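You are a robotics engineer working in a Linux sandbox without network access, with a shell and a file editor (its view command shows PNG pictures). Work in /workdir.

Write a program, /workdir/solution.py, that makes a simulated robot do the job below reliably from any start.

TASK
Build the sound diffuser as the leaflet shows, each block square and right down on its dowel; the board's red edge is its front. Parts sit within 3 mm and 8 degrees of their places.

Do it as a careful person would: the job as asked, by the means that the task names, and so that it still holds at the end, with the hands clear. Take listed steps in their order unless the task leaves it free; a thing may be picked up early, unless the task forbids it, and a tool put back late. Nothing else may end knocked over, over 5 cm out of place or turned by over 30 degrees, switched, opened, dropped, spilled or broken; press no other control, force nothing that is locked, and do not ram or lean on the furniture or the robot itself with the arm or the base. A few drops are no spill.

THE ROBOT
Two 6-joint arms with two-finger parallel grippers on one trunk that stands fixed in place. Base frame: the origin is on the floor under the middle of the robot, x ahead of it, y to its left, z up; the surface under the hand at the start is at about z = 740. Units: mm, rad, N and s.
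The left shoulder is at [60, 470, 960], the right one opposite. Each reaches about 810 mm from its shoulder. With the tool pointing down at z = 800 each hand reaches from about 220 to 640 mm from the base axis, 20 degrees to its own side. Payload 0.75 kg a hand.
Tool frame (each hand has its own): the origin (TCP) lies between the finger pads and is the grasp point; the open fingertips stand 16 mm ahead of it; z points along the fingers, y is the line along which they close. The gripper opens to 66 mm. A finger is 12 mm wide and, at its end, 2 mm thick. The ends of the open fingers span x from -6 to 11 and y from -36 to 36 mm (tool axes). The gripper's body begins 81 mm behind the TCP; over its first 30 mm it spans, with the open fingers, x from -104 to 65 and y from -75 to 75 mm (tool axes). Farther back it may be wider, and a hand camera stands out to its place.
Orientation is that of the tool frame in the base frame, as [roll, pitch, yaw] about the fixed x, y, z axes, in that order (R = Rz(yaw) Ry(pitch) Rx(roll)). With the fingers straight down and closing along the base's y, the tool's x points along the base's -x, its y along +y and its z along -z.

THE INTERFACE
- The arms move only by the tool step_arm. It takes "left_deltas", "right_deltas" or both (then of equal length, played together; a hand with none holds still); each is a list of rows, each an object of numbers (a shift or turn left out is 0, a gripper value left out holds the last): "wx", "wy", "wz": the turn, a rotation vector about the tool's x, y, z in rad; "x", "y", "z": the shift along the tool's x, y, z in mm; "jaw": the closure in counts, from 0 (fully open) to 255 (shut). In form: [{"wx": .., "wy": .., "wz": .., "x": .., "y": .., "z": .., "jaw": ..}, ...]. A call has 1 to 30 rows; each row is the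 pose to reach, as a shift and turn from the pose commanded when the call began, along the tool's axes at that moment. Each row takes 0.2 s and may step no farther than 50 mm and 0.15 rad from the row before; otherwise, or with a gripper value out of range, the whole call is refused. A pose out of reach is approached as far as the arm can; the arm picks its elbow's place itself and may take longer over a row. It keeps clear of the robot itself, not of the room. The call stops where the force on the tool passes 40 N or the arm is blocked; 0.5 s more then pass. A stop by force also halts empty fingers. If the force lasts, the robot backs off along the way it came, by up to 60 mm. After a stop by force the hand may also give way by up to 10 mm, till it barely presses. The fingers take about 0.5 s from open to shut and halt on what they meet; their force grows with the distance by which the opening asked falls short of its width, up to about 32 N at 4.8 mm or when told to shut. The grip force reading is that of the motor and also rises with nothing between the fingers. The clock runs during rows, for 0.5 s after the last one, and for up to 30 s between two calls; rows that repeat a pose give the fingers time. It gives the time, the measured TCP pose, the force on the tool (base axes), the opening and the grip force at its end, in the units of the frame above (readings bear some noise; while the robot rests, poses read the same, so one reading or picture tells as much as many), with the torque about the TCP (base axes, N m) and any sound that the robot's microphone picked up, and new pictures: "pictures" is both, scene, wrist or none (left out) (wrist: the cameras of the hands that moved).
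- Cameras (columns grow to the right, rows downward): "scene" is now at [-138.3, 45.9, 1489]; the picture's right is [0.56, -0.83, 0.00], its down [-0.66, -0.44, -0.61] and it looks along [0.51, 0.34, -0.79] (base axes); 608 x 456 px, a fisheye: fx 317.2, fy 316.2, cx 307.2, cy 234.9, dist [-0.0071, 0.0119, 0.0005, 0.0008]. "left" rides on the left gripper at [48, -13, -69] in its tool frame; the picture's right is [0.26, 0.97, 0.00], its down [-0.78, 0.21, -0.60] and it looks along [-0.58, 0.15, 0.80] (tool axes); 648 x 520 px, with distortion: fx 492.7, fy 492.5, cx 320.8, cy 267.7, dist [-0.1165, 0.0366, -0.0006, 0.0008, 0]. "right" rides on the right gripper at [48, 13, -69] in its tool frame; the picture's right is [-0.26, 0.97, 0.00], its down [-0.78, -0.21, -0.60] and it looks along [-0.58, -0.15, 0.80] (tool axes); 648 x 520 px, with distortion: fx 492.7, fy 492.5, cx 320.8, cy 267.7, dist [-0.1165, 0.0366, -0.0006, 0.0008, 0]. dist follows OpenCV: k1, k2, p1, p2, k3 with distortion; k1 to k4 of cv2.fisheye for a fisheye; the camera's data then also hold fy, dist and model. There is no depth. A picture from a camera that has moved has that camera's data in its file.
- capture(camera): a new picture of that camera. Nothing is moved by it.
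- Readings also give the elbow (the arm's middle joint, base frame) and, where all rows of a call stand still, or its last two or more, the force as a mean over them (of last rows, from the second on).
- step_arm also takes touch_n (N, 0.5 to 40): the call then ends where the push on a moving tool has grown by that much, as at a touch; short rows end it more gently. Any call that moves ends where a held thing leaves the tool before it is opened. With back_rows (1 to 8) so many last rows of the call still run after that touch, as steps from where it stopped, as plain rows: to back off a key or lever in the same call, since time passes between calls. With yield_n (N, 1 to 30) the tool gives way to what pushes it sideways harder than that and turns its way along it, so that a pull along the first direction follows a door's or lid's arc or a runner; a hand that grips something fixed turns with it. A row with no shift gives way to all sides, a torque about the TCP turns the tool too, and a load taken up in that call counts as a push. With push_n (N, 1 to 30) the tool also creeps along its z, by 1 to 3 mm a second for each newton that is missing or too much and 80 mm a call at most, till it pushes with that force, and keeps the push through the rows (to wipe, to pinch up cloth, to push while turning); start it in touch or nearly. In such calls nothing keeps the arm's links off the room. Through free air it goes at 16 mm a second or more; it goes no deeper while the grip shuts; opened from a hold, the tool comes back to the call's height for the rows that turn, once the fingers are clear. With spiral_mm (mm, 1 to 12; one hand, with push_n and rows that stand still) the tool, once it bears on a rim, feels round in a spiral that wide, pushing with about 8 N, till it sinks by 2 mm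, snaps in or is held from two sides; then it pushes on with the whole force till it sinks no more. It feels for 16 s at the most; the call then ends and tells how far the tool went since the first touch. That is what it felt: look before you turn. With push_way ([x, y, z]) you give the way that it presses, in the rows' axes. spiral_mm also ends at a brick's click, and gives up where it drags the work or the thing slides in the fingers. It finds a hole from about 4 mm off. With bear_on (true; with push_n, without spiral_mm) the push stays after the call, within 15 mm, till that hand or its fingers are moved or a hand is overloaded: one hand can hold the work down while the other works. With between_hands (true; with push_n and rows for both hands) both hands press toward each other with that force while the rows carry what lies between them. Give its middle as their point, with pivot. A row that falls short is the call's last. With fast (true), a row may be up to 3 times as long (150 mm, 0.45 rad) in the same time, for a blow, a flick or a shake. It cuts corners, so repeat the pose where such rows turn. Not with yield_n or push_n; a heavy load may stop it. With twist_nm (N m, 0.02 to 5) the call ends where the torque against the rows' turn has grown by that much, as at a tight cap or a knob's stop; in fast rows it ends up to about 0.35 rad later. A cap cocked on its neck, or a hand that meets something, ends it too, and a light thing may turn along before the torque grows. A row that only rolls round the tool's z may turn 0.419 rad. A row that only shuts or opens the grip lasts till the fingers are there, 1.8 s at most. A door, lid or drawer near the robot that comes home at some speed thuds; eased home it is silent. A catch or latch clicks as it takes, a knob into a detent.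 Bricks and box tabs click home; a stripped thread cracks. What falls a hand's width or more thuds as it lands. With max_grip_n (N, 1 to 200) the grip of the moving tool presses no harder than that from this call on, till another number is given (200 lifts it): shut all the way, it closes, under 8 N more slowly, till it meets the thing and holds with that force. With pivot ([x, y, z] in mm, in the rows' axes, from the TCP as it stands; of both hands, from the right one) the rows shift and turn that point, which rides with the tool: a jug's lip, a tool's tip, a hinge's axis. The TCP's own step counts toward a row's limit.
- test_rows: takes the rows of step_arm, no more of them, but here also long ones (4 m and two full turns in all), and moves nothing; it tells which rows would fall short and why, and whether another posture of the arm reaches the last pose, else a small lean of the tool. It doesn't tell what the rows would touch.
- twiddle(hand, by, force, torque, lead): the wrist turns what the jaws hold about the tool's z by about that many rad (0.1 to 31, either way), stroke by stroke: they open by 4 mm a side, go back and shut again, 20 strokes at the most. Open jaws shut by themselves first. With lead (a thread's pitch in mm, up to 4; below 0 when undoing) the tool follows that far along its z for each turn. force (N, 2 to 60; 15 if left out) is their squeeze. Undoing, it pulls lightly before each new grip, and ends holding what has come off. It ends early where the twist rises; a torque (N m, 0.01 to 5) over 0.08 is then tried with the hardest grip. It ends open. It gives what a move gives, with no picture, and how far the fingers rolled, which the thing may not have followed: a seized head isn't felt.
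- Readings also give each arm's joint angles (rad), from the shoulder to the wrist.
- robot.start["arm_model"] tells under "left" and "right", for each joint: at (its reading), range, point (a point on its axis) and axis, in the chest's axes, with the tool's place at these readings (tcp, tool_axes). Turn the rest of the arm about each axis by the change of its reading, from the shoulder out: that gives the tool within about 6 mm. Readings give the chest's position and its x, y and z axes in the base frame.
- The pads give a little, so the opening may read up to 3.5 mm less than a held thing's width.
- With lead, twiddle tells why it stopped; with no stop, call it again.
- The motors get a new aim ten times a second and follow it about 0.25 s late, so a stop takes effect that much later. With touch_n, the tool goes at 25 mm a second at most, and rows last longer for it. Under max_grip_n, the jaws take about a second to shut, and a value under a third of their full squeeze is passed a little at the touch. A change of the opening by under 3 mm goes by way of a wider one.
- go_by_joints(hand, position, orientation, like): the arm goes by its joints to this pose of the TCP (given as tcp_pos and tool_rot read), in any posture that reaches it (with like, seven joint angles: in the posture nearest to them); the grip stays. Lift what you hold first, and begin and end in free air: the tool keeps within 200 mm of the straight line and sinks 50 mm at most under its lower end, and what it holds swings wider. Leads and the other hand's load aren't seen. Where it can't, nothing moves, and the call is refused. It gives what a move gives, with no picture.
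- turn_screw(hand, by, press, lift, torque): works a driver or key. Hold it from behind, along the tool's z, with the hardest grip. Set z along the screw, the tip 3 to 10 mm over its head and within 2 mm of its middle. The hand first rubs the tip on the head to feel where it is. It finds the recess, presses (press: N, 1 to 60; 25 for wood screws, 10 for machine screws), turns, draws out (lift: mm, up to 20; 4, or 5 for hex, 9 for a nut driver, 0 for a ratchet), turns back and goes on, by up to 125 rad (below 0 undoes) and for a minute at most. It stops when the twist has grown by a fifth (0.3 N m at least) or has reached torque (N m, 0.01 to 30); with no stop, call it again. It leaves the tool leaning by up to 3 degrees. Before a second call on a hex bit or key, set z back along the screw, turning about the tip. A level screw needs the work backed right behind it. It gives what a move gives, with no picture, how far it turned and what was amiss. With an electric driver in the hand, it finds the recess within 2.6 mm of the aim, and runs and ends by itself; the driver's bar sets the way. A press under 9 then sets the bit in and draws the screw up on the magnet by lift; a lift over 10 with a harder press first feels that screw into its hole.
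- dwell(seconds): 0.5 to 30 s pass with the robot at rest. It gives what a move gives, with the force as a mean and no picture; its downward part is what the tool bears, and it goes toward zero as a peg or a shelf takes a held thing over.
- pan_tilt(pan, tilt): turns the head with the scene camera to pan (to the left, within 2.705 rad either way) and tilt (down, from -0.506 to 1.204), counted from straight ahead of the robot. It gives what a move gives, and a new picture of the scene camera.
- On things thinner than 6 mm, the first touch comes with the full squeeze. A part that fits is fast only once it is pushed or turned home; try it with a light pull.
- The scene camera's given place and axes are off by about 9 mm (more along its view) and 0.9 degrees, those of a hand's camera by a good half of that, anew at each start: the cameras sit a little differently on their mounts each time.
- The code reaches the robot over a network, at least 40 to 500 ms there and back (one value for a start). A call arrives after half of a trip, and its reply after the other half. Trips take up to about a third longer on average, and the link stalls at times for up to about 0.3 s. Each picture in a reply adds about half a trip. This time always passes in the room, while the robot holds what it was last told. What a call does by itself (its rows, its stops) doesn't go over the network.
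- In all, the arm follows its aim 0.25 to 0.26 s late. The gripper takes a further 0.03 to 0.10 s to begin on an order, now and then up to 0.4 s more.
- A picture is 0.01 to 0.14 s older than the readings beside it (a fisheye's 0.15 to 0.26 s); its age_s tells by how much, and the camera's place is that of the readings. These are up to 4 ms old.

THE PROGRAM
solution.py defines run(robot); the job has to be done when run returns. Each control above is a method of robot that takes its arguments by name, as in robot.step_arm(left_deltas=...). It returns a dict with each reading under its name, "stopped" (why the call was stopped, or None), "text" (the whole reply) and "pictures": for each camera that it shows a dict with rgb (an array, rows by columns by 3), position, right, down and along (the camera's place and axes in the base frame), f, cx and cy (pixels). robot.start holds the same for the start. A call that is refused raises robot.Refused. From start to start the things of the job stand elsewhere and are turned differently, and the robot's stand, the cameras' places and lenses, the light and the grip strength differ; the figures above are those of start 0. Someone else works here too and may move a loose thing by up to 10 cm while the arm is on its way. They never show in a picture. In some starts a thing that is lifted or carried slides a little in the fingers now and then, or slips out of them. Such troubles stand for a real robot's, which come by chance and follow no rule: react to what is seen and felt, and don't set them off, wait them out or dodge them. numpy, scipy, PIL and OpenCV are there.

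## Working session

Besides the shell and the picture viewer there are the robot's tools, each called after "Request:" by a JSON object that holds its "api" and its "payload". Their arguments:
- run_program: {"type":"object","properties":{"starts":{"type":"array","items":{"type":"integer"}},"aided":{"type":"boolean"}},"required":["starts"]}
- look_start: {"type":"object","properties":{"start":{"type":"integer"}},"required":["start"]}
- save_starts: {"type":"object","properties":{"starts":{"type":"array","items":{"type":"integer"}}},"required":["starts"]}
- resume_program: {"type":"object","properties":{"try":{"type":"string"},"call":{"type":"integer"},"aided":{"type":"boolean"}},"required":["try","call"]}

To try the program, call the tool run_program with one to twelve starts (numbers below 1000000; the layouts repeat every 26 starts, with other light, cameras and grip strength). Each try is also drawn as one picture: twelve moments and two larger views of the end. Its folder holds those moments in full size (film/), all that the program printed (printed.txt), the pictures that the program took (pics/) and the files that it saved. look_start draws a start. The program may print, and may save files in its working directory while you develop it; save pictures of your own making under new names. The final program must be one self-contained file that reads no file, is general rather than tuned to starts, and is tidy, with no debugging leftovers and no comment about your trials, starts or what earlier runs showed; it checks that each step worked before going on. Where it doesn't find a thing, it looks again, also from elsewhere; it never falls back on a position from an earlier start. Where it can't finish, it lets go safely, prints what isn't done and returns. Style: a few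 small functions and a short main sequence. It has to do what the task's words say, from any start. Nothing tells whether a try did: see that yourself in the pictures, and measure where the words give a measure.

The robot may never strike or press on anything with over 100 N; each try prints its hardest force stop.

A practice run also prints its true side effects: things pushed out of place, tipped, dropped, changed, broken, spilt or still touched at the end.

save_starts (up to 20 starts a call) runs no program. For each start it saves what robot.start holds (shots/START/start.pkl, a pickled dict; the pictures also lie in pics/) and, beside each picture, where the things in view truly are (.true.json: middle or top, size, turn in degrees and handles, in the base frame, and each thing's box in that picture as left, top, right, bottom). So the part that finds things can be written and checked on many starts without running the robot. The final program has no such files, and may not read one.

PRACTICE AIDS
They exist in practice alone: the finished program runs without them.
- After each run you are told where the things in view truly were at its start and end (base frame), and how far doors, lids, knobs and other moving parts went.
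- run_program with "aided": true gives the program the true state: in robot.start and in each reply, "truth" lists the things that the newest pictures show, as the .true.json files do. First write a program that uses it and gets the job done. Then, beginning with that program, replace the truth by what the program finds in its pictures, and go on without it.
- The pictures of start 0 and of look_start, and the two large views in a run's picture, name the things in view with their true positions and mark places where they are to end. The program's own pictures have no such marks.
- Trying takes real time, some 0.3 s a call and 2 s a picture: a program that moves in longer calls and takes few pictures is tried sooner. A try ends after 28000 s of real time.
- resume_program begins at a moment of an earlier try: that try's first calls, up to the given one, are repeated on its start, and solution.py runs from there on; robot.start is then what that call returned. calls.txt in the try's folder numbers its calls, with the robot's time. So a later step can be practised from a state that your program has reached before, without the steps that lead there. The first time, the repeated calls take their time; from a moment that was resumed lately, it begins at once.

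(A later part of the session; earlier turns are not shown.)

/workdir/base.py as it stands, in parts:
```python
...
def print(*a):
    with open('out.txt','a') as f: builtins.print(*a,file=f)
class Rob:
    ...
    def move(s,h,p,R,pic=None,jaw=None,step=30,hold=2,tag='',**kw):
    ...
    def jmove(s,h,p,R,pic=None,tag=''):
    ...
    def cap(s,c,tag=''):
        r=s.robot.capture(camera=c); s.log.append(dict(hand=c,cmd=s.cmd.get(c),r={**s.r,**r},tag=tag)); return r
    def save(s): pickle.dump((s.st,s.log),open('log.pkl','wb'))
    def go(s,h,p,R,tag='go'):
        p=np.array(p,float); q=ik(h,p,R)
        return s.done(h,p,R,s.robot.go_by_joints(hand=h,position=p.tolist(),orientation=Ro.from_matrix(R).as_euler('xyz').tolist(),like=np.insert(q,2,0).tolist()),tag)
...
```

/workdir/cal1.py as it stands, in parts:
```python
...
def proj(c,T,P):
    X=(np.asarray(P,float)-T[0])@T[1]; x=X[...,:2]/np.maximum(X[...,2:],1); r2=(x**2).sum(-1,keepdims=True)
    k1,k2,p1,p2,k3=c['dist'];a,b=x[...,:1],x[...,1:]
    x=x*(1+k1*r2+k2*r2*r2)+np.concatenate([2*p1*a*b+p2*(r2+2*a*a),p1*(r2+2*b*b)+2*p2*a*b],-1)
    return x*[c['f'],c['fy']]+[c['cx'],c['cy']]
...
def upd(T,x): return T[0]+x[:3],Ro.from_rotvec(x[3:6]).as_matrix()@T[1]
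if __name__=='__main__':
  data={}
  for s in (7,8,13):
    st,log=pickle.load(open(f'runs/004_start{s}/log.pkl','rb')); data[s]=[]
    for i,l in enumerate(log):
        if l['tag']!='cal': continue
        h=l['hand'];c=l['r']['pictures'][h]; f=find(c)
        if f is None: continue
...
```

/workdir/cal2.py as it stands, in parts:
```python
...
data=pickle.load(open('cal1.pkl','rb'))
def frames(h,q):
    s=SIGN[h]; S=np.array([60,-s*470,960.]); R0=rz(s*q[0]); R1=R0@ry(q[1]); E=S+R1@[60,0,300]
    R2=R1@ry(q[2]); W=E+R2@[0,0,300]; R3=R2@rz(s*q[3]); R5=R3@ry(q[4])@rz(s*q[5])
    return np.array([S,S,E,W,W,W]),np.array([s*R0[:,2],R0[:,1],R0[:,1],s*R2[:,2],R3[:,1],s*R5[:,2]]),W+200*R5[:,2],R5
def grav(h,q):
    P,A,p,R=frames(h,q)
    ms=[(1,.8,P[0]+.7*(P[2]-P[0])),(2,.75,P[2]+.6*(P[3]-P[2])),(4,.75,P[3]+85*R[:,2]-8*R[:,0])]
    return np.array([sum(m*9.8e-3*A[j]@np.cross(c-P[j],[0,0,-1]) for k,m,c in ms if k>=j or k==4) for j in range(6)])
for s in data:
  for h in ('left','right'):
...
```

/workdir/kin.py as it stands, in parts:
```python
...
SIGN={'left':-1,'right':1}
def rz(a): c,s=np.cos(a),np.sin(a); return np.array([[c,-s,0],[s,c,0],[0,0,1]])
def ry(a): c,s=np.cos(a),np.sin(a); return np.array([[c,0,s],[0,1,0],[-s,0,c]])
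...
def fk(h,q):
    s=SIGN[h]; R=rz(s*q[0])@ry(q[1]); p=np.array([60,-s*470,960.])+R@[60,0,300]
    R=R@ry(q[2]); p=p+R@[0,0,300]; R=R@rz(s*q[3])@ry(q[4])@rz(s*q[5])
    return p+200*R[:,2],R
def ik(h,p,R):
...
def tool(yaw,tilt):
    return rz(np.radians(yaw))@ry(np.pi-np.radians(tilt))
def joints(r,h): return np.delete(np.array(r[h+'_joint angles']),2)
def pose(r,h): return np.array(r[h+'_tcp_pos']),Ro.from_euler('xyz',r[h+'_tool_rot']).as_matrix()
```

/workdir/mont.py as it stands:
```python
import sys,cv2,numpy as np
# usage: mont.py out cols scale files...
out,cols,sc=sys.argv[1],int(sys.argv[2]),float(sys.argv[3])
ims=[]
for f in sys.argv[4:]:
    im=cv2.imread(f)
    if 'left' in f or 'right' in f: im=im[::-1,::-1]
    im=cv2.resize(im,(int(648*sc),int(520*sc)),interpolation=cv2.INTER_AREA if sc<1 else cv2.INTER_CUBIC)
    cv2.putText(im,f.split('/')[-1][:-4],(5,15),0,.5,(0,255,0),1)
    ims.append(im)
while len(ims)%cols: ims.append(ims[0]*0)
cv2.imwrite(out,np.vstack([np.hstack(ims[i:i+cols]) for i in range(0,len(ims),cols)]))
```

View /workdir/v/a.png

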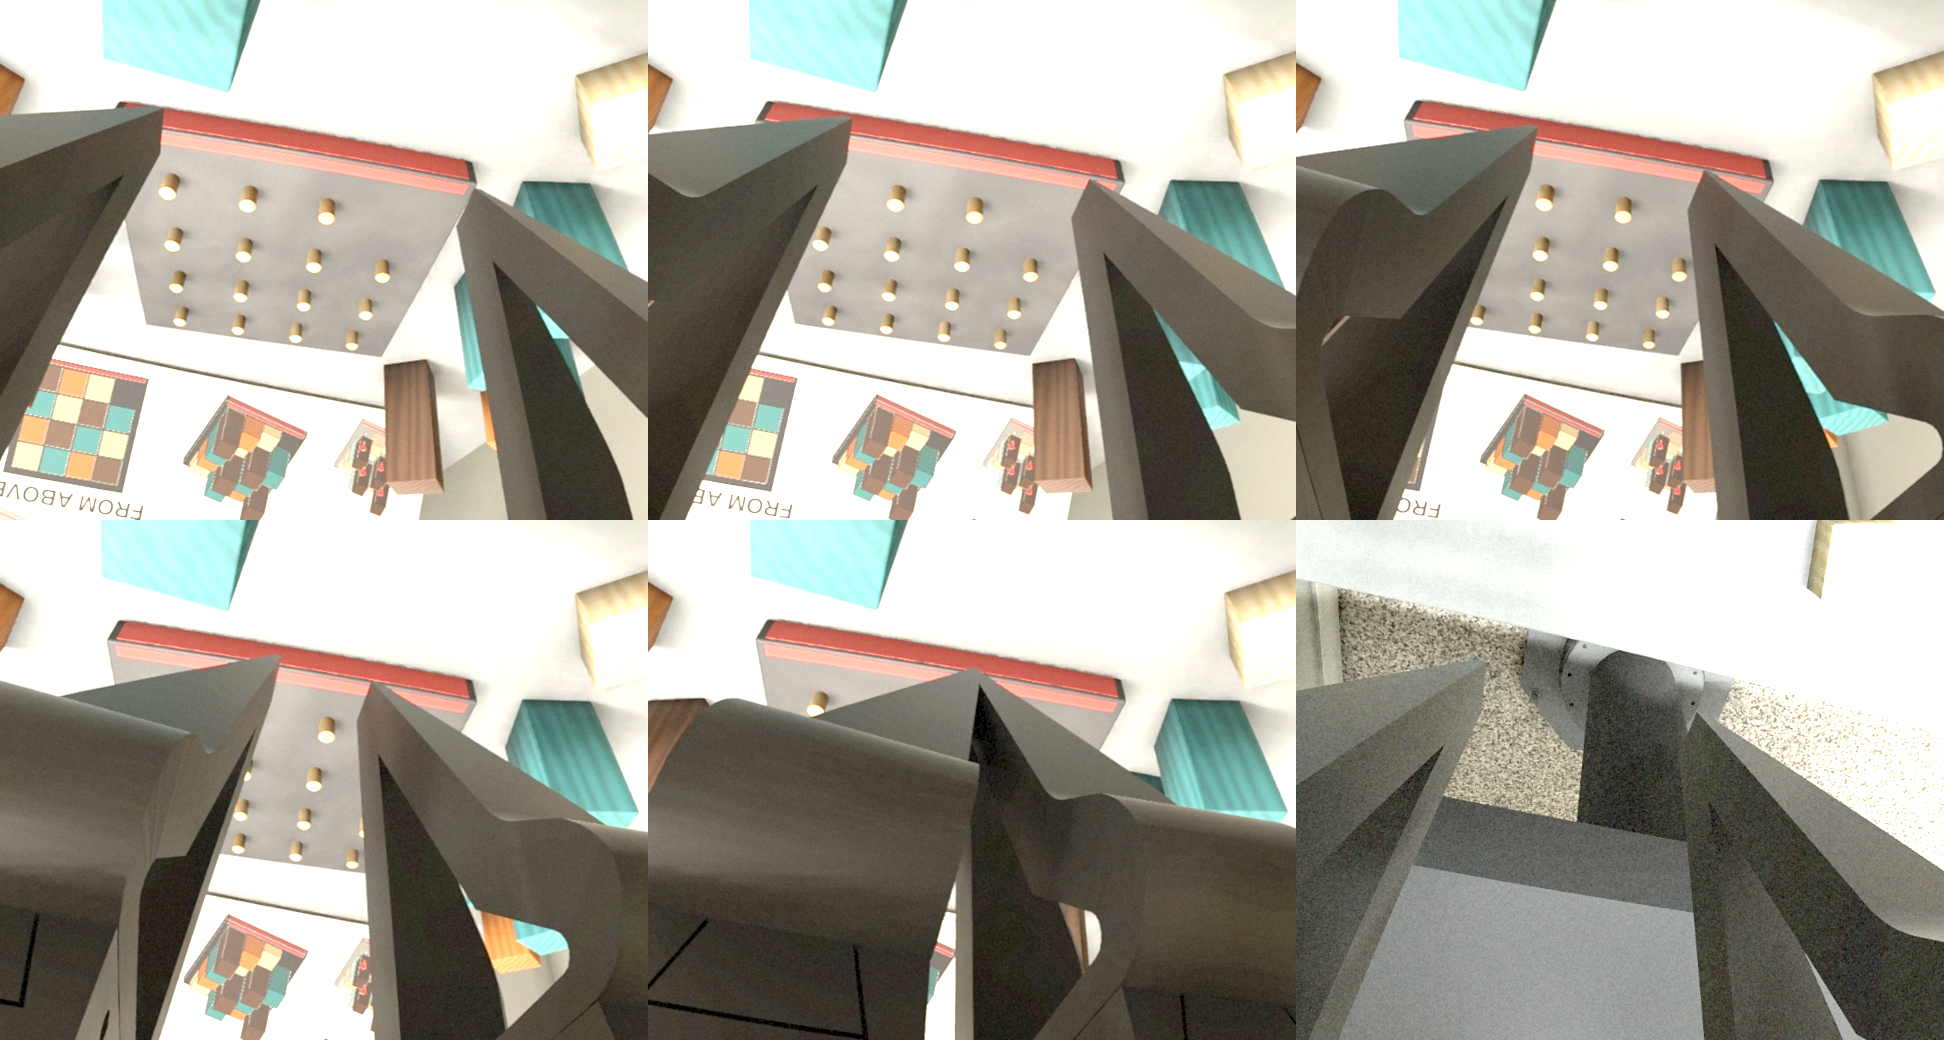

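```bash
cd /workdir; cat > cal4.py <<'E'
from cal1 import *
src=open('cal2.py').read().split('for s in data:')[0]; exec(src)
def nominal(h):
    s=SIGN[h]; p=np.array([47.8,s*12.66,-69.2]); al=np.array([-.5765,-s*.1527,.8027]); al/=np.linalg.norm(al)
    r=np.cross(al,[0,0,1]); r/=np.linalg.norm(r); return p,np.c_[r,np.cross(al,r),al]
def comp(A,B): return A[0]+A[1]@B[0],A[1]@B[1]
def edges(im,u,t,L,half=3):
    n=np.c_[-t[:,1],t[:,0]]; o=np.arange(-L-1,L+1.01,.5); a=np.arange(-half,half+1)
    P=(u[:,None,None]+o[None,:,None,None]*n[:,None,None]+a[None,None,:,None]*t[:,None,None]).astype(np.float32).reshape(len(u),-1,2)
    v=cv2.remap(im,P[...,0],P[...,1],1,borderMode=1).reshape(len(u),len(o),len(a),3).mean(2)
    g=np.linalg.norm(ndi.gaussian_filter1d(v,1.5,axis=1,order=1),axis=2)
    k=g[:,1:-1].argmax(1)+1;i=np.arange(len(u));a,b,c=g[i,k-1],g[i,k],g[i,k+1]
    d=o[k]+.5*np.clip(.5*(a-c)/np.minimum(a-2*b+c,-1e-9),-1,1)
    return u+d[:,None]*n,n,b
if __name__=='__main__':
  cams=[]
  for s in data:
    st,log=pickle.load(open(f'runs/004_start{s}/log.pkl','rb'))
    for h in SIGN:
        dd=[d for d in data[s] if d['h']==h and d['rms']<.2]; N=nominal(h)
        sg=np.array([6]*3+[.5]*3+[2]*6+[.3]*6+[5,5,2,1e-3,1e-3,.5])
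        def res(x):
            out=[]
            for d in dd:
                P,Ax,p,R=frames(h,d['q']); dq=np.radians(x[6:12]+x[12:18]*d['g']); p2,R2=fk(h,d['q']+dq)
                T=(d['tcp'][0]+p2-p,R2@R.T@d['tcp'][1]); T=comp(T,upd(N,np.r_[x[:3],np.radians(x[3:6])]))
                ref=np.array([530,130,770.]); w=Ro.from_matrix(d['T'][1]@T[1].T).as_rotvec(); v=d['T'][0]-T[0]+np.cross(w,ref-T[0])
                out.append((np.r_[v,np.degrees(w)]-x[18:])*[3,3,3,12,12,12])
            return np.r_[np.ravel(out),x/sg]
        for d in dd: d['g']=grav(h,d['q'])
        r=least_squares(res,np.zeros(24),loss='cauchy',f_scale=3,x_scale=sg)
        print(s,h,np.median(abs(r.fun[:-24].reshape(-1,6)),0)*1.48/[3,3,3,12,12,12],r.x)
        ims=[l['r']['pictures'][h]['rgb'] for l in log if l['tag']=='cal' and l['hand']==h]
        cams.append(dict(c=dd[0]['c'],M=upd(N,np.r_[r.x[:3],np.radians(r.x[3:6])]),im=np.mean(ims,0).astype(np.float32)))
  pickle.dump(cams,open('cams.pkl','wb'))
  ims=[]
  F=np.array([[20,48,-20],[8.5,33,16],[-1.5,33,16],[-12,37,-20]])
  for c in cams:
    im=np.clip(c['im'][:,:,::-1]*2,0,255).astype(np.uint8)
    for sy in (1,-1): cv2.polylines(im,[proj(c['c'],c['M'],F*[1,sy,1]).astype(np.int32)],False,(0,255,0))
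    ims.append(cv2.resize(im,None,fx=.7,fy=.7))
  cv2.imwrite('v/a.png',np.vstack([np.hstack(ims[::2]),np.hstack(ims[1::2])]))
E
python3 cal4.py
```

```text
7 left [0.2  0.21 0.24 0.06 0.1  0.06] [-2.52  7.01  6.57 -0.07 -0.09  0.    0.07  0.1  -0.72 -0.04  0.21 -0.87  0.   -0.01  0.14  0.34  0.13  0.02  0.2   0.48  1.54 -0.    0.    0.02]
7 right [0.24 0.16 0.27 0.04 0.05 0.06] [  5.76   2.62 -10.02   0.07  -0.21  -0.1    0.65   0.74   0.03  -3.05   2.04  -1.72   0.    -0.01  -0.16   0.18   0.1    0.     2.22   2.6    2.04  -0.    -0.     0.15]
8 left [0.19 0.2  0.34 0.09 0.08 0.05] [-2.94 -1.28 -8.1  -0.55 -0.3  -0.06  0.24  0.18  0.74 -1.09  0.7   0.86  0.   -0.   -0.23 -0.48 -0.13 -0.02  1.9  -0.76  0.11  0.   -0.    0.03]
8 right [0.21 0.19 0.26 0.07 0.04 0.04] [ 6.32  0.29 -4.86 -0.68 -0.12 -0.03 -0.25  0.14  0.45 -0.02  1.71 -0.31  0.   -0.   -0.2   0.12  0.32  0.01  2.84  0.78  1.44  0.    0.    0.21]
13 left [0.27 0.22 0.17 0.09 0.1  0.06] [ 3.04  4.17 -6.42  0.14  0.58  0.08  1.09 -0.    0.11 -2.41 -2.   -1.79 -0.    0.01 -0.08  0.55  0.32  0.   -5.91  0.89  1.55 -0.    0.    0.27]
13 right [0.18 0.3  0.14 0.08 0.08 0.08] [ 1.04  0.13 -0.03 -0.3  -0.42  0.06 -0.88 -0.18 -0.1   3.09 -0.75  1.1  -0.    0.   -0.04 -0.01  0.3   0.   -3.1  -2.75  0.86  0.    0.   -0.15]
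```

View /workdir/v/a.png

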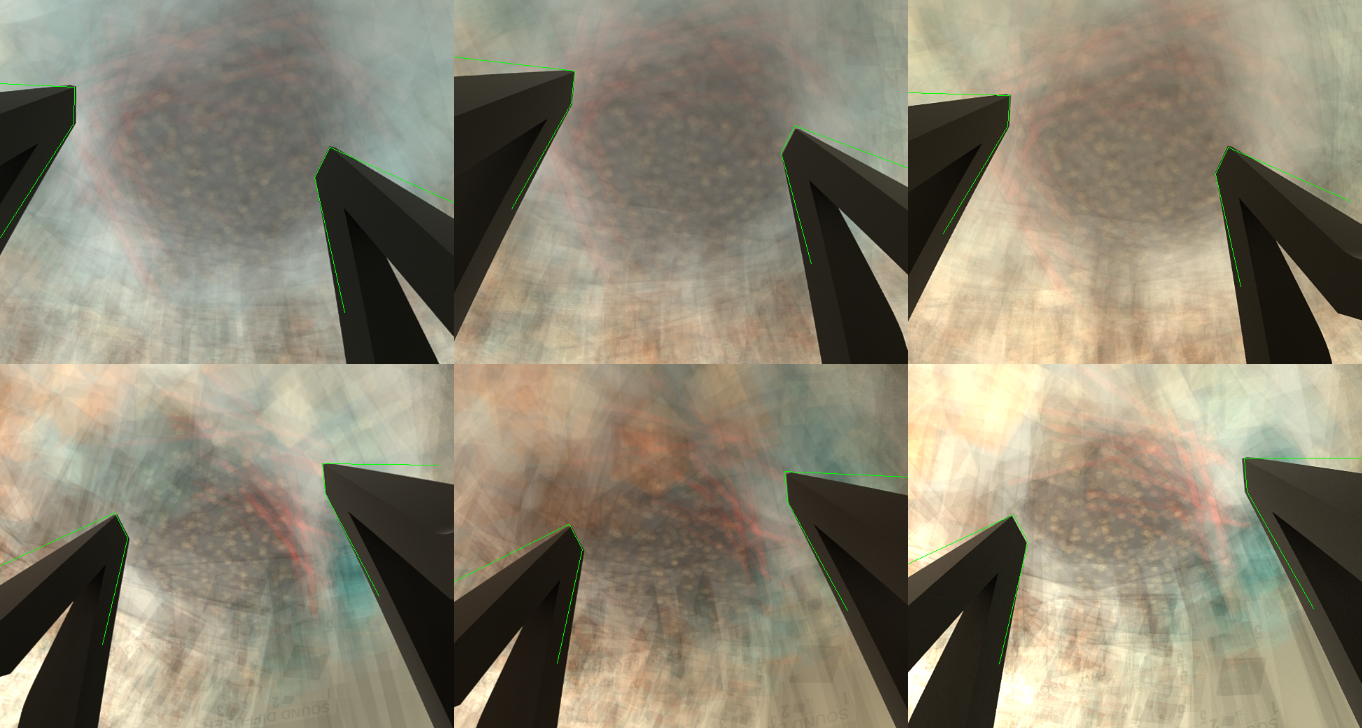

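```bash
cd /workdir; cat > cal5.py <<'E'
from cal4 import *
cams=pickle.load(open('cams.pkl','rb'))
def samp(segs,n):
    f=((np.arange(n)+.5)/n)[None,:,None]; segs=np.array(segs,float)
    P=segs[:,None,0]*(1-f)+segs[:,None,1]*f; d=np.repeat(segs[:,1]-segs[:,0],n,0)
    return P.reshape(-1,3),d/np.linalg.norm(d,axis=1)[:,None]
def fing(x):
    F=np.array([[x[0],x[1],-15],[x[2],x[3],x[4]],[x[5],x[6],x[4]],[x[7],x[6],x[4]],[x[8],x[9],-15]]); S=[]
    for sy in (1,-1):
        G=F*[1,sy,1]; S+=[(G[0],G[1]),(G[2]*.9+G[3]*.1,G[3]*.9+G[2]*.1),(G[3],G[4]+(G[4]-G[3])*.6)]
    return samp(S,10)
x0=np.r_[16,46,8.5,34,16,8.5,33,-1.5,-12,35,np.zeros(36)];x=x0.copy()
sg=np.r_[[5]*10,([.8]*3+[.002]*3)*6]
for L in (20,10,4,3):
    obs=[]
    for i,c in enumerate(cams):
        M=upd(c['M'],x[10+6*i:]);P,d=fing(x);u=proj(c['c'],M,P);t=proj(c['c'],M,P+.1*d)-u;t/=np.linalg.norm(t,axis=1)[:,None]
        ok=(u>8).all(1)&(u<[640,512]).all(1); v,n,g=edges(c['im'],u,t,L); obs.append((v,n*ok[:,None]))
    f=lambda x:np.r_[np.concatenate([((proj(c['c'],upd(c['M'],x[10+6*i:]),fing(x)[0])-obs[i][0])*obs[i][1]).sum(1)/.5 for i,c in enumerate(cams)]),(x-x0)/sg]
    r=least_squares(f,x,loss='cauchy',f_scale=L,x_scale=sg);x=r.x;print(x[:10],np.median(abs(r.fun))*.5)
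print(x[10:].reshape(6,6)*[1,1,1,57,57,57])
# board
st,log=pickle.load(open('runs/004_start13/log.pkl','rb'))
dd=[d for d in data[13] if d['h']=='left' and d['rms']<.2][:24]
B=(np.array([530,130,740.]),rz(-np.pi/2))
def board(x):
    w,t,a,y0,y1,zr=x[:6]
    return samp([[(w,w,t),(-w,w,t)],[(w,w,t),(w,-w,t)],[(-w,w,t),(-w,-w,t)],[(-a,y0,zr),(a,y0,zr)],[(-a,y1,zr),(a,y1,zr)],[(a,y0+2,zr),(a,y1-2,zr)],[(-a,y0+2,zr),(-a,y1-2,zr)],[(w,w,x[6]),(-w,w,x[6])],[(-w,w,x[6]),(-w,-w,x[6])],[(w,-w,x[6]),(-w,-w,x[6])]],10)
x=np.array([90,13,88,-89,-82,13,1.])
for L in (6,4,2,2):
    obs=[]
    for d in dd:
        T=(B[1].T@(d['T'][0]-B[0]),B[1].T@d['T'][1]); P,e=board(x);u=proj(d['c'],T,P);t=proj(d['c'],T,P+.1*e)-u;t/=np.linalg.norm(t,axis=1)[:,None]
        ok=(u>8).all(1)&(u<[640,512]).all(1)&np.repeat([1]*7+[T[0][1]>120,T[0][0]<-120,T[0][1]<-120],10).astype(bool); v,n,g=edges(log[d['i']]['r']['pictures']['left']['rgb'].astype(np.float32),u,t,L); obs.append((T,v,n*ok[:,None]))
    f=lambda x:np.concatenate([((proj(d['c'],T,board(x)[0])-v)*n).sum(1) for T,v,n in obs])
    r=least_squares(f,x,loss='cauchy',f_scale=L/6);x=r.x;print(x,np.median(abs(r.fun[r.fun!=0])))
E
python3 cal5.py
```

```text
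[ 14.52  48.66   8.05  35.56  16.23  10.35  32.96  -1.75 -12.53  35.83] 0.07223522596911677
[ 14.62  48.03   8.29  35.42  15.44   9.67  32.69  -1.33 -11.93  35.55] 0.06705542553907247
[ 14.63  48.01   8.31  35.41  15.42   8.92  32.68  -1.31 -11.9   35.54] 0.06284185787088273
[ 14.63  48.     8.31  35.39  15.45   8.62  32.69  -1.32 -11.9   35.54] 0.059006786976021165
[[-0.11 -0.14 -0.52 -0.13 -0.03  0.15]
 [ 0.11 -0.51  0.07 -0.15  0.04  0.08]
 [-0.1   0.16  0.83  0.23 -0.06 -0.32]
 [ 0.43 -0.21  0.33  0.06  0.05  0.05]
 [-0.    0.12 -0.86 -0.11 -0.    0.32]
 [-0.29  0.75  0.13  0.06 -0.01  0.08]]
[ 89.71  18.54  89.33 -88.13 -81.91  18.72   0.3 ] 0.6411924576741703
[ 89.7   18.6   89.39 -88.09 -81.91  19.29   0.06] 0.33899930750318086
[ 89.64  18.64  89.38 -88.07 -81.9   19.32  -0.14] 0.2970852688122985
[ 89.62  18.65  89.37 -88.07 -81.9   19.32  -0.18] 0.29462866556380407
```

```bash
cd /workdir
cat >> base.py <<'E'
def frames(h,q):
    s=SIGN[h]; S=np.array([60,-s*470,960.]); R0=rz(s*q[0]); R1=R0@ry(q[1]); E=S+R1@[60,0,300]
    R2=R1@ry(q[2]); W=E+R2@[0,0,300]; R3=R2@rz(s*q[3]); R5=R3@ry(q[4])@rz(s*q[5])
    return np.array([S,S,E,W,W,W]),np.array([s*R0[:,2],R0[:,1],R0[:,1],s*R2[:,2],R3[:,1],s*R5[:,2]]),W+200*R5[:,2],R5
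def grav(h,q):
    P,A,p,R=frames(h,q)
    ms=[(1,.8,P[0]+.7*(P[2]-P[0])),(2,.75,P[2]+.6*(P[3]-P[2])),(4,.75,P[3]+85*R[:,2]-8*R[:,0])]
    return np.array([sum(m*9.8e-3*A[j]@np.cross(c-P[j],[0,0,-1]) for k,m,c in ms if k>=j or k==4) for j in range(6)])
def dq8(q): return np.radians(np.array([0.24,0.18,0.74,-1.09,0.7,0.86])+np.array([0,0,-0.23,-0.48,-0.13,-0.02])*grav('left',q))
B8=np.array([1.9,-.76,-.5])
def aim8(p,R):
    q=ik('left',np.array(p)-B8,R); return fk('left',q-dq8(q))
def true8(r):
    q=joints(r,'left');p,R=pose(r,'left');p1,R1=fk('left',q);p2,R2=fk('left',q+dq8(q)); return p+p2-p1+B8,R2@R1.T@R
def servo(b,p,R,n=3,pic=None,gz=1):
    for i in range(n):
        pt,Rt=true8(b.r); pc,Rc=b.cmd['left']
        b.move('left',pc+(p-pt)*[1,1,gz],R@Rt.T@Rc,hold=1,step=10,pic=pic if i==n-1 else None)
    pt,Rt=true8(b.r); print('   servo err',np.round(pt-p,1),np.round(np.degrees(Ro.from_matrix(Rt@R.T).as_rotvec()),2))
E
cat > solution.py <<'E'
import sys; sys.path.insert(0,'/workdir')
from base import *
TIP=np.array([3.5,0,14])
def run(robot):
    b=Rob(robot); h='left'
    b.go('right',[330,-120,1040],tool(90,45))
    def pick(x,y,top,yaw,tilt,depth):
        R=tool(yaw,tilt); p=np.array([x,y,top-depth])-R@TIP
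        b.go(h,*aim8(p+[0,0,100 if top<800 else 60],R)); b.move(h,*aim8(p+[0,0,40],R),pic='wrist',tag='hover')
        servo(b,p+[0,0,25],R,2); servo(b,p,R,2,'wrist')
        b.move(h,*b.cmd[h],jaw=255,hold=4,pic='wrist',tag='shut')
        b.move(h,b.cmd[h][0]+[-20,0,120 if top<800 else 70],b.cmd[h][1],pic='wrist',tag='lift')
    def place(x,y,H,yaw,tilt,depth,offs):
        R=tool(yaw,tilt); p=np.array([x,y,758+H-depth])-R@TIP
        b.jmove(h,*aim8(p+[0,0,90],R)); b.move(h,*aim8(p+[0,0,40],R))
        for o in offs:
            o=np.r_[o,0]
            servo(b,p+o+[0,0,22],R,2); servo(b,p+o+[0,0,16],R,2,'wrist')
            for i in range(4):
                b.move(h,b.cmd[h][0]-[0,0,8],b.cmd[h][1],step=4,tag='down'); e=true8(b.r)[0]-p; print('   off',o,np.round(e,1))
            if o.any(): b.move(h,b.cmd[h][0]+[0,0,75],b.cmd[h][1])
        print([t for t in b.r['truth'] if 'board' in t['name'] or t['foot_top_z'][0]>745])
        b.move(h,*b.cmd[h],jaw=70,hold=4,pic='wrist',tag='open')
        b.move(h,b.cmd[h][0]+[0,0,140],b.cmd[h][1],pic='wrist')
        print([t for t in b.r['truth'] if 'board' in t['name'] or t['foot_top_z'][0]>745])
    pick(387,257,765,0,0,14)
    b.jmove('left',[350,130,960],tool(-90,0))
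    b.jmove('left',[350,0,1040],tool(-90,85)); b.cap('right','side')
    b.jmove('left',[350,130,960],tool(-90,0))
    place(550,190,25,0,0,14,[(0,3),(0,2),(2.5,0),(1.5,0),(0,-1.2),(0,0)])
    pick(666,211,840,2,28,14)
    place(510,150,100,0,28,14,[(0,3),(0,2),(2.5,0),(1.5,0),(0,0)])
    b.save()
E
```

```text
(no output)
```

Request:
{"api": "run_program", "payload": {"starts": [8], "aided": true}}

```text
start 8: the program ran to its end; ended at 193 s after 126 calls; force stops 0; side effects: none; picture: runs/006_start8/film.png
truly, at the start (base frame, mm): dowelled board middle [530.0, 130.0, 755.0], turned -90.0 degrees; short cream block middle [387.0, 257.0, 752.0], turned 90.0 degrees; short cream block middle [373.0, -28.0, 752.0], turned -101.0 degrees; short cream block middle [394.0, -93.0, 752.0], turned -80.0 degrees; short cream block middle [363.0, 336.0, 752.0], turned -126.0 degrees; teal block middle [347.0, 167.0, 777.0], turned -74.0 degrees; teal block middle [366.0, 49.0, 777.0], turned -97.0 degrees; orange block middle [443.0, -15.0, 765.0], turned -77.0 degrees; teal block middle [472.0, 289.0, 777.0], turned -96.0 degrees; teal block middle [573.0, 273.0, 777.0], turned -106.0 degrees; tall brown block middle [540.0, -10.0, 790.0], turned 145.0 degrees; orange block middle [458.0, -113.0, 765.0], turned -68.0 degrees; orange block middle [653.0, 344.0, 765.0], turned -79.0 degrees; tall brown block middle [666.0, 211.0, 790.0], turned 92.0 degrees; tall brown block middle [613.0, -25.0, 790.0], turned -82.0 degrees; tall brown block middle [638.0, -129.0, 790.0], turned -107.0 degrees
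truly, at the end (base frame, mm): dowelled board middle [485.0, 156.0, 755.0], turned -85.0 degrees; short cream block middle [517.0, 216.0, 777.0], turned 80.0 degrees; short cream block middle [373.0, -28.0, 752.0], turned -101.0 degrees; short cream block middle [394.0, -93.0, 752.0], turned -80.0 degrees; short cream block middle [363.0, 336.0, 752.0], turned -126.0 degrees; teal block middle [347.0, 167.0, 777.0], turned -74.0 degrees; teal block middle [366.0, 49.0, 777.0], turned -97.0 degrees; orange block middle [443.0, -15.0, 765.0], turned -77.0 degrees; teal block middle [472.0, 289.0, 777.0], turned -96.0 degrees; teal block middle [573.0, 273.0, 777.0], turned -106.0 degrees; tall brown block middle [540.0, -10.0, 790.0], turned 145.0 degrees; orange block middle [458.0, -113.0, 765.0], turned -68.0 degrees; orange block middle [653.0, 344.0, 765.0], turned -79.0 degrees; tall brown block middle [529.0, 159.0, 783.0], turned 92.0 degrees; tall brown block middle [613.0, -25.0, 790.0], turned -82.0 degrees; tall brown block middle [638.0, -129.0, 790.0], turned -107.0 degrees
```

```bash
cd /workdir; d=$(ls -d runs/*|tail -1); grep -E "^   |^\[|shut|lift|open|'" $d/out.txt | cut -c1-420; ls $d/pics/*.png | wc -l
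```

```text
   servo err [-0.8  0.4 -0.7] [0.08 0.17 0.09]
   servo err [ 0.5  0.7 -0.9] [-0.25 -0.14 -0.44]
7 shut left [394. 255. 768.] err [-1.   0.9 -2. ] [ 0.2  0.2 -0.2] [0.08, -0.2, 8.06] 37.0 33.7 None 12.4 []
8 lift left [374. 255. 888.] err [ -5.4   3.8 -15.7] [ 1.4  2.2 -0.2] [0.34, 0.5, -3.28] 37.0 32.7 None 14.6 []
   servo err [-1.2  0.2 -2.1] [0.14 0.27 0.09]
   servo err [ 0.6  0.6 -1.1] [-0.21 -0.17  0.01]
   off [0 3 0] [ 1.3  3.  11.5]
   off [0 3 0] [2.8 0.9 9.2]
   off [0 3 0] [ 1.8  1.3 -0.4]
   off [0 3 0] [ 3.9  0.5 -0.9]
   servo err [ 1.5 -0.4  2.4] [-0.39 -0.36  0.03]
   servo err [ 0.3 -0.5  3.2] [-0.22 -0.59 -0.05]
   off [0 2 0] [ 0.3  1.  15.8]
   off [0 2 0] [ 0.4  0.8 11.7]
   off [0 2 0] [ 0.8  0.6 11.3]
   off [0 2 0] [4.  0.3 7.5]
   servo err [ 1.2 -1.5  3.5] [-0.68 -0.88  0.08]
   servo err [-0.7  1.  -3.2] [ 0.43  0.44 -0.18]
   off [2.5 0.  0. ] [3.6 0.2 8.2]
   off [2.5 0.  0. ] [ 5.5 -0.9  6.1]
   off [2.5 0.  0. ] [ 7.6 -1.6  3.4]
   off [2.5 0.  0. ] [ 8.5 -1.7  1.8]
   servo err [-0.7 -0.5  0.9] [ 0.02 -0.08 -0.07]
   servo err [-1.  -0.5  4.1] [-0.1  -0.3  -0.14]
   off [1.5 0.  0. ] [ 2.2 -1.7 20.3]
   off [1.5 0.  0. ] [ 4.3 -2.7 19.7]
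   off [1.5 0.  0. ] [ 3.8 -2.6 14.2]
   off [1.5 0.  0. ] [ 4.  -2.8  5.3]
   servo err [-0.4 -1.   5.2] [-0.39 -0.88 -0.1 ]
   servo err [-0.8 -0.8  1.2] [-0.15 -0.02 -0.03]
   off [ 0.  -1.2  0. ] [-0.8 -1.9  9.5]
   off [ 0.  -1.2  0. ] [ 0.4 -2.2  3.4]
   off [ 0.  -1.2  0. ] [ 2.  -3.   2.3]
   off [ 0.  -1.2  0. ] [ 3.7 -3.9  2. ]
   servo err [-0.8 -0.2 -1.3] [ 0.02 -0.08  0.09]
   servo err [-0.1  0.2  3.4] [-0.15 -0.31  0.08]
   off [0 0 0] [ 1.7 -0.1 19.6]
   off [0 0 0] [ 4.3 -0.4 16.5]
   off [0 0 0] [ 6.1 -0.9 13.2]
   off [0 0 0] [ 5.7 -1.   5.1]
[{'name': 'dowelled board', 'centre': [517.0, 141.0, 755.0], 'size': [180.0, 180.0, 30.0], 'yaw': -86.0, 'tilt': 0, 'foot_top_z': [740.0, 770.0]}, {'name': 'short cream block', 'centre': [553.0, 189.0, 780.0], 'size': [38.0, 38.0, 25.0], 'yaw': 90.0, 'tilt': 23, 'foot_top_z': [761.0, 799.0]}]
68 open left [561. 186. 794.] err [-3.5  1.6 -7.1] [ 0.4  0.9 -0.3] [-4.26, 1.92, 1.66] 48.1 0.2 None 110.0 []
[{'name': 'dowelled board', 'centre': [517.0, 141.0, 755.0], 'size': [180.0, 180.0, 30.0], 'yaw': -86.0, 'tilt': 0, 'foot_top_z': [740.0, 770.0]}, {'name': 'short cream block', 'centre': [552.0, 188.0, 777.0], 'size': [38.0, 38.0, 25.0], 'yaw': 90.0, 'tilt': 23, 'foot_top_z': [758.0, 796.0]}]
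   servo err [-0.6  0.  -0.4] [0.07 0.13 0.23]
   servo err [-0.3  0.2  0.3] [ 0.08 -0.26 -0.13]
76 shut left [665. 211. 847.] err [-3.2 -0.7 -5.6] [0.3 0.7 0. ] [-3.23, 1.29, 2.43] 37.0 33.0 None 121.6 []
77 lift left [645. 211. 917.] err [ -3.3   4.  -35.7] [1.6 3.  0.4] [9.37, -4.54, -1.62] 37.0 32.8 None 123.4 []
   servo err [-0.3  0.4 -2. ] [-0.01  0.02  0.22]
   servo err [-0.9  0.7 -2.4] [0.19 0.38 0.15]
   off [0 3 0] [ 1.6  3.  12.1]
   off [0 3 0] [ 4.4  2.3 11.4]
   off [0 3 0] [ 8.   2.  10.4]
   off [0 3 0] [11.   2.1  8.8]
   servo err [2.4 0.1 6.8] [-0.42 -0.57  0.42]
   servo err [-0.1 -0.8  6.1] [-0.62 -0.66 -0.12]
   off [0 2 0] [ 0.3  0.3 13.8]
   off [0 2 0] [ 0.7 -0.  10. ]
   off [0 2 0] [ 3.4 -1.6  9.1]
   off [0 2 0] [ 7.2 -2.2  8. ]
   servo err [ 2.8 -1.2 12.5] [-1.12 -0.97  0.39]
   servo err [-0.5  1.3 -1.7] [ 0.29  0.14 -0.02]
   off [2.5 0.  0. ] [ 3.9  0.2 12.4]
   off [2.5 0.  0. ] [ 6.5 -0.3 11.5]
   off [2.5 0.  0. ] [ 9.8 -1.2 10.1]
   off [2.5 0.  0. ] [13.  -1.7  8.7]
   servo err [ 1.  -1.5  6.8] [-0.62 -0.66 -0.26]
   servo err [-2.1  1.  -1.9] [0.24 0.37 0.07]
   off [1.5 0.  0. ] [ 1.2 -0.5  8.2]
   off [1.5 0.  0. ] [ 3.1 -1.3  7.3]
   off [1.5 0.  0. ] [ 5.5 -1.6  6.2]
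   off [1.5 0.  0. ] [ 9.8 -1.7  3.8]
   servo err [ 0.5 -2.9  7.3] [-0.63 -0.67 -0.38]
   servo err [-0.3 -0.1 -0.2] [-0.07 -0.04  0.08]
   off [0 0 0] [-0.4 -0.2  7.9]
   off [0 0 0] [ 0.2 -0.4  2.4]
   off [0 0 0] [ 3.8  0.4 -0. ]
   off [0 0 0] [ 7.5  0.  -2.5]
[{'name': 'dowelled board', 'centre': [485.0, 156.0, 755.0], 'size': [180.0, 180.0, 30.0], 'yaw': -85.0, 'tilt': 0, 'foot_top_z': [740.0, 770.0]}, {'name': 'short cream block', 'centre': [520.0, 204.0, 777.0], 'size': [38.0, 38.0, 25.0], 'yaw': 94.0, 'tilt': 20, 'foot_top_z': [758.0, 796.0]}, {'name': 'tall brown block', 'centre': [500.0, 150.0, 811.0], 'size': [38.0, 38.0, 100.0], 'yaw': 89.0, 'tilt': 29, 'foot_top_
124 open left [507. 149. 849.] err [6.1 0.  8.6] [-0.1 -1.2 -0.3] [0.15, 0.35, -0.17] 48.1 0.1 None 190.6 []
[{'name': 'dowelled board', 'centre': [485.0, 156.0, 755.0], 'size': [180.0, 180.0, 30.0], 'yaw': -85.0, 'tilt': 0, 'foot_top_z': [740.0, 770.0]}, {'name': 'short cream block', 'centre': [517.0, 216.0, 777.0], 'size': [38.0, 38.0, 25.0], 'yaw': 80.0, 'tilt': 24, 'foot_top_z': [758.0, 796.0]}, {'name': 'tall brown block', 'centre': [529.0, 159.0, 783.0], 'size': [38.0, 38.0, 100.0], 'yaw': 92.0, 'tilt': 90, 'foot_top_
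27
```

```bash
cd /workdir; d=$(ls -d runs/*|tail -1); F=($(ls $d/pics/*.png)); python3 mont.py v/a.png 4 .75 ${F[3]} ${F[4]} ${F[5]} ${F[6]} ${F[7]} ${F[8]} ${F[9]} ${F[10]} ${F[16]} ${F[17]} ${F[19]} ${F[20]}
```

```text
(no output)
```

View /workdir/v/a.png

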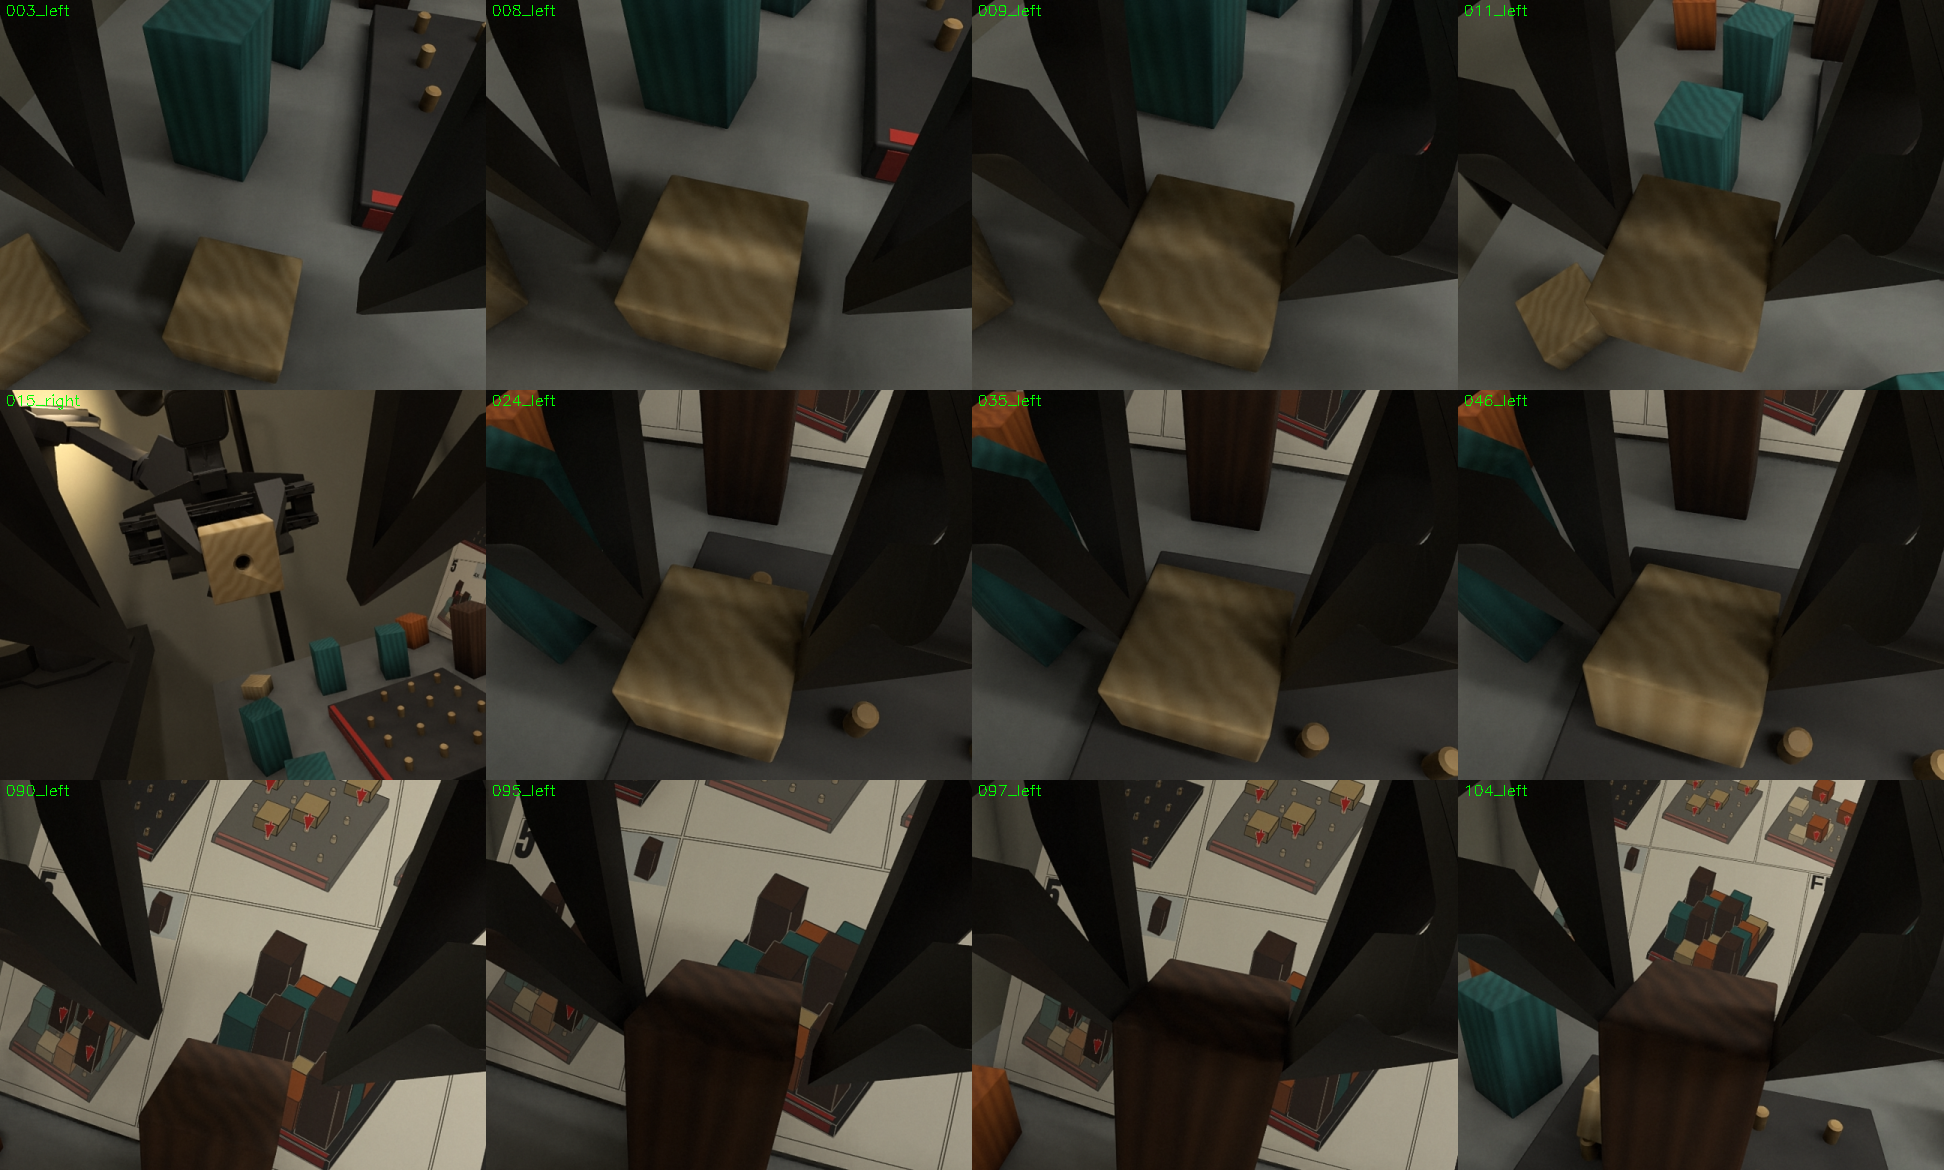

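```bash
cd /workdir; d=$(ls -d runs/*|tail -1); python3 -c "
import cv2,numpy as np
im=cv2.imread('$d/pics/015_right.png')[::-1,::-1]
a=cv2.resize(im[160:290,258:388],None,fx=4,fy=4,interpolation=cv2.INTER_CUBIC)
b=cv2.imread('$d/pics/104_left.png')[::-1,::-1]
print(b[400,300],b[300,320],b[200,150],b[350,500],b[500,560])
b=np.clip((b/255.)**.6*600,0,255).astype(np.uint8)
cv2.imwrite('v/a.png',np.hstack([a,b]))
"; sed -n 15,45p $d/out.txt | cut -c1-150; python3 -c "
import pickle
st,log=pickle.load(open('$d/log.pkl','rb'))
for i,l in enumerate(log):
    if i<70 and l['r'].get('pictures'): print(i,[(t['centre'],t['yaw'],t['tilt']) for t in l['r']['truth'] if 'board' in t['name'] or t['foot_top_z'][0]>742])
"
```

```text
[11 19 29] [27 35 45] [3 8 9] [14 19 21] [50 53 55]
13  left [553. 188. 875.] err [-2.3  0.1 -9.1] [ 0.6  0.8 -0.4] [-8.18, 4.63, -0.92] 37.0 33.0 None 29.7 []
14  left [553. 188. 825.] err [-2.3  0.5 -7. ] [ 0.3  0.6 -0.3] [0.89, -0.46, 1.08] 37.0 32.8 None 31.2 []
15  left [555. 191. 814.] err [-3.3  0.8 -8.2] [ 0.6  0.9 -0.1] [3.1, -1.3, 1.7] 37.0 32.7 None 32.4 []
16  left [557. 191. 815.] err [ -4.5   1.  -10.3] [ 0.7  1.1 -0. ] [-2.5, 1.0, 0.6] 37.0 32.9 None 33.5 []
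   servo err [-1.2  0.2 -2.1] [0.14 0.27 0.09]
17  left [558. 190. 811.] err [-3.9  0.6 -6.6] [0.5 0.9 0.1] [-3.9, 2.1, 1.6] 37.0 32.8 None 34.6 []
18  left [557. 191. 808.] err [-3.3  1.2 -7.7] [0.3 0.8 0.1] [-5.4, 2.4, 1.4] 37.0 33.3 None 35.6 []
   servo err [ 0.6  0.6 -1.1] [-0.21 -0.17  0.01]
19 down left [557. 191. 800.] err [-2.5  0.7 -3.1] [0.3 0.6 0.1] [-2.22, 0.97, 6.02] 37.0 32.9 None 37.4 []
   off [0 3 0] [ 1.3  3.  11.5]
20 down left [557. 191. 792.] err [-1.  -1.4  2.7] [-0.1  0.1  0. ] [-0.35, -1.67, 8.19] 37.0 32.4 None 39.1 []
   off [0 3 0] [2.8 0.9 9.2]
21 down left [557. 191. 784.] err [-2.  -1.   1.1] [0.1 0.5 0. ] [-7.56, 3.06, 8.52] 37.0 32.9 None 40.7 []
   off [0 3 0] [ 1.8  1.3 -0.4]
22 down left [557. 191. 776.] err [ 0.1 -1.8  8.6] [-0.1 -0.2  0. ] [-5.33, 2.23, 15.28] 37.0 32.8 None 42.4 []
   off [0 3 0] [ 3.9  0.5 -0.9]
23  left [557. 191. 851.] err [ -9.    3.9 -33.8] [ 1.6  3.  -0. ] [0.31, -0.06, -3.2] 37.0 32.9 None 44.0 []
24  left [562. 186. 841.] err [ -6.2   4.  -26.6] [1.6 2.7 0. ] [6.2, -3.9, -1.3] 37.0 33.2 None 45.3 []
25  left [559. 186. 834.] err [ -4.7   3.7 -24.1] [1.2 2.3 0.1] [7.9, -4.7, -1.6] 37.0 33.3 None 46.4 []
   servo err [ 1.5 -0.4  2.4] [-0.39 -0.36  0.03]
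26  left [558. 187. 825.] err [ -3.3   2.9 -17.8] [0.7 1.7 0. ] [5.6, -2.1, -0.8] 37.0 33.1 None 47.4 []
27  left [557. 187. 819.] err [ -3.    2.5 -14.6] [0.5 1.1 0. ] [3.1, -2.1, -0.1] 37.0 32.8 None 48.5 []
   servo err [ 0.3 -0.5  3.2] [-0.22 -0.59 -0.05]
28 down left [557. 187. 811.] err [ -3.   2. -10.] [0.3 0.7 0. ] [2.57, -1.42, 0.79] 37.0 32.7 None 50.2 []
   off [0 2 0] [ 0.3  1.  15.8]
29 down left [557. 187. 803.] err [-2.8  1.8 -6.1] [0.3 0.7 0. ] [-4.58, 2.61, 2.07] 37.0 32.7 None 51.9 []
   off [0 2 0] [ 0.4  0.8 11.7]
30 down left [557. 187. 795.] err [-2.5  1.6  1.5] [0.3 0.6 0. ] [-7.05, 4.38, 9.36] 37.0 33.3 None 53.6 []
   off [0 2 0] [ 0.8  0.6 11.3]
31 down left [557. 187. 787.] err [0.8 1.3 5.8] [ 0.2 -0.2  0.1] [-4.36, 3.83, 11.14] 37.2 32.7 None 55.2 []
   off [0 2 0] [4.  0.3 7.5]
2 [([530.0, 130.0, 755.0], -90.0, 0)]
6 [([530.0, 130.0, 755.0], -90.0, 0)]
7 [([530.0, 130.0, 755.0], -90.0, 0)]
8 [([530.0, 130.0, 755.0], -90.0, 0), ([363.0, 260.0, 858.0], 90.0, 2)]
11 [([530.0, 130.0, 755.0], -90.0, 0), ([343.0, -16.0, 1014.0], -2.0, 82)]
18 [([530.0, 130.0, 755.0], -90.0, 0), ([548.0, 193.0, 786.0], 90.0, 0)]
27 [([523.0, 136.0, 755.0], -87.0, 0), ([548.0, 191.0, 790.0], 90.0, 0)]
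36 [([521.0, 138.0, 755.0], -86.0, 0), ([549.0, 191.0, 786.0], 89.0, 15)]
45 [([516.0, 140.0, 755.0], -86.0, 0), ([548.0, 189.0, 794.0], 89.0, 23)]
54 [([516.0, 140.0, 755.0], -86.0, 0), ([546.0, 188.0, 792.0], 90.0, 23)]
63 [([515.0, 141.0, 755.0], -85.0, 0), ([547.0, 190.0, 794.0], 90.0, 24)]
68 [([517.0, 141.0, 755.0], -86.0, 0), ([553.0, 187.0, 777.0], 93.0, 22)]
69 [([517.0, 141.0, 755.0], -86.0, 0), ([552.0, 188.0, 777.0], 90.0, 23)]
```

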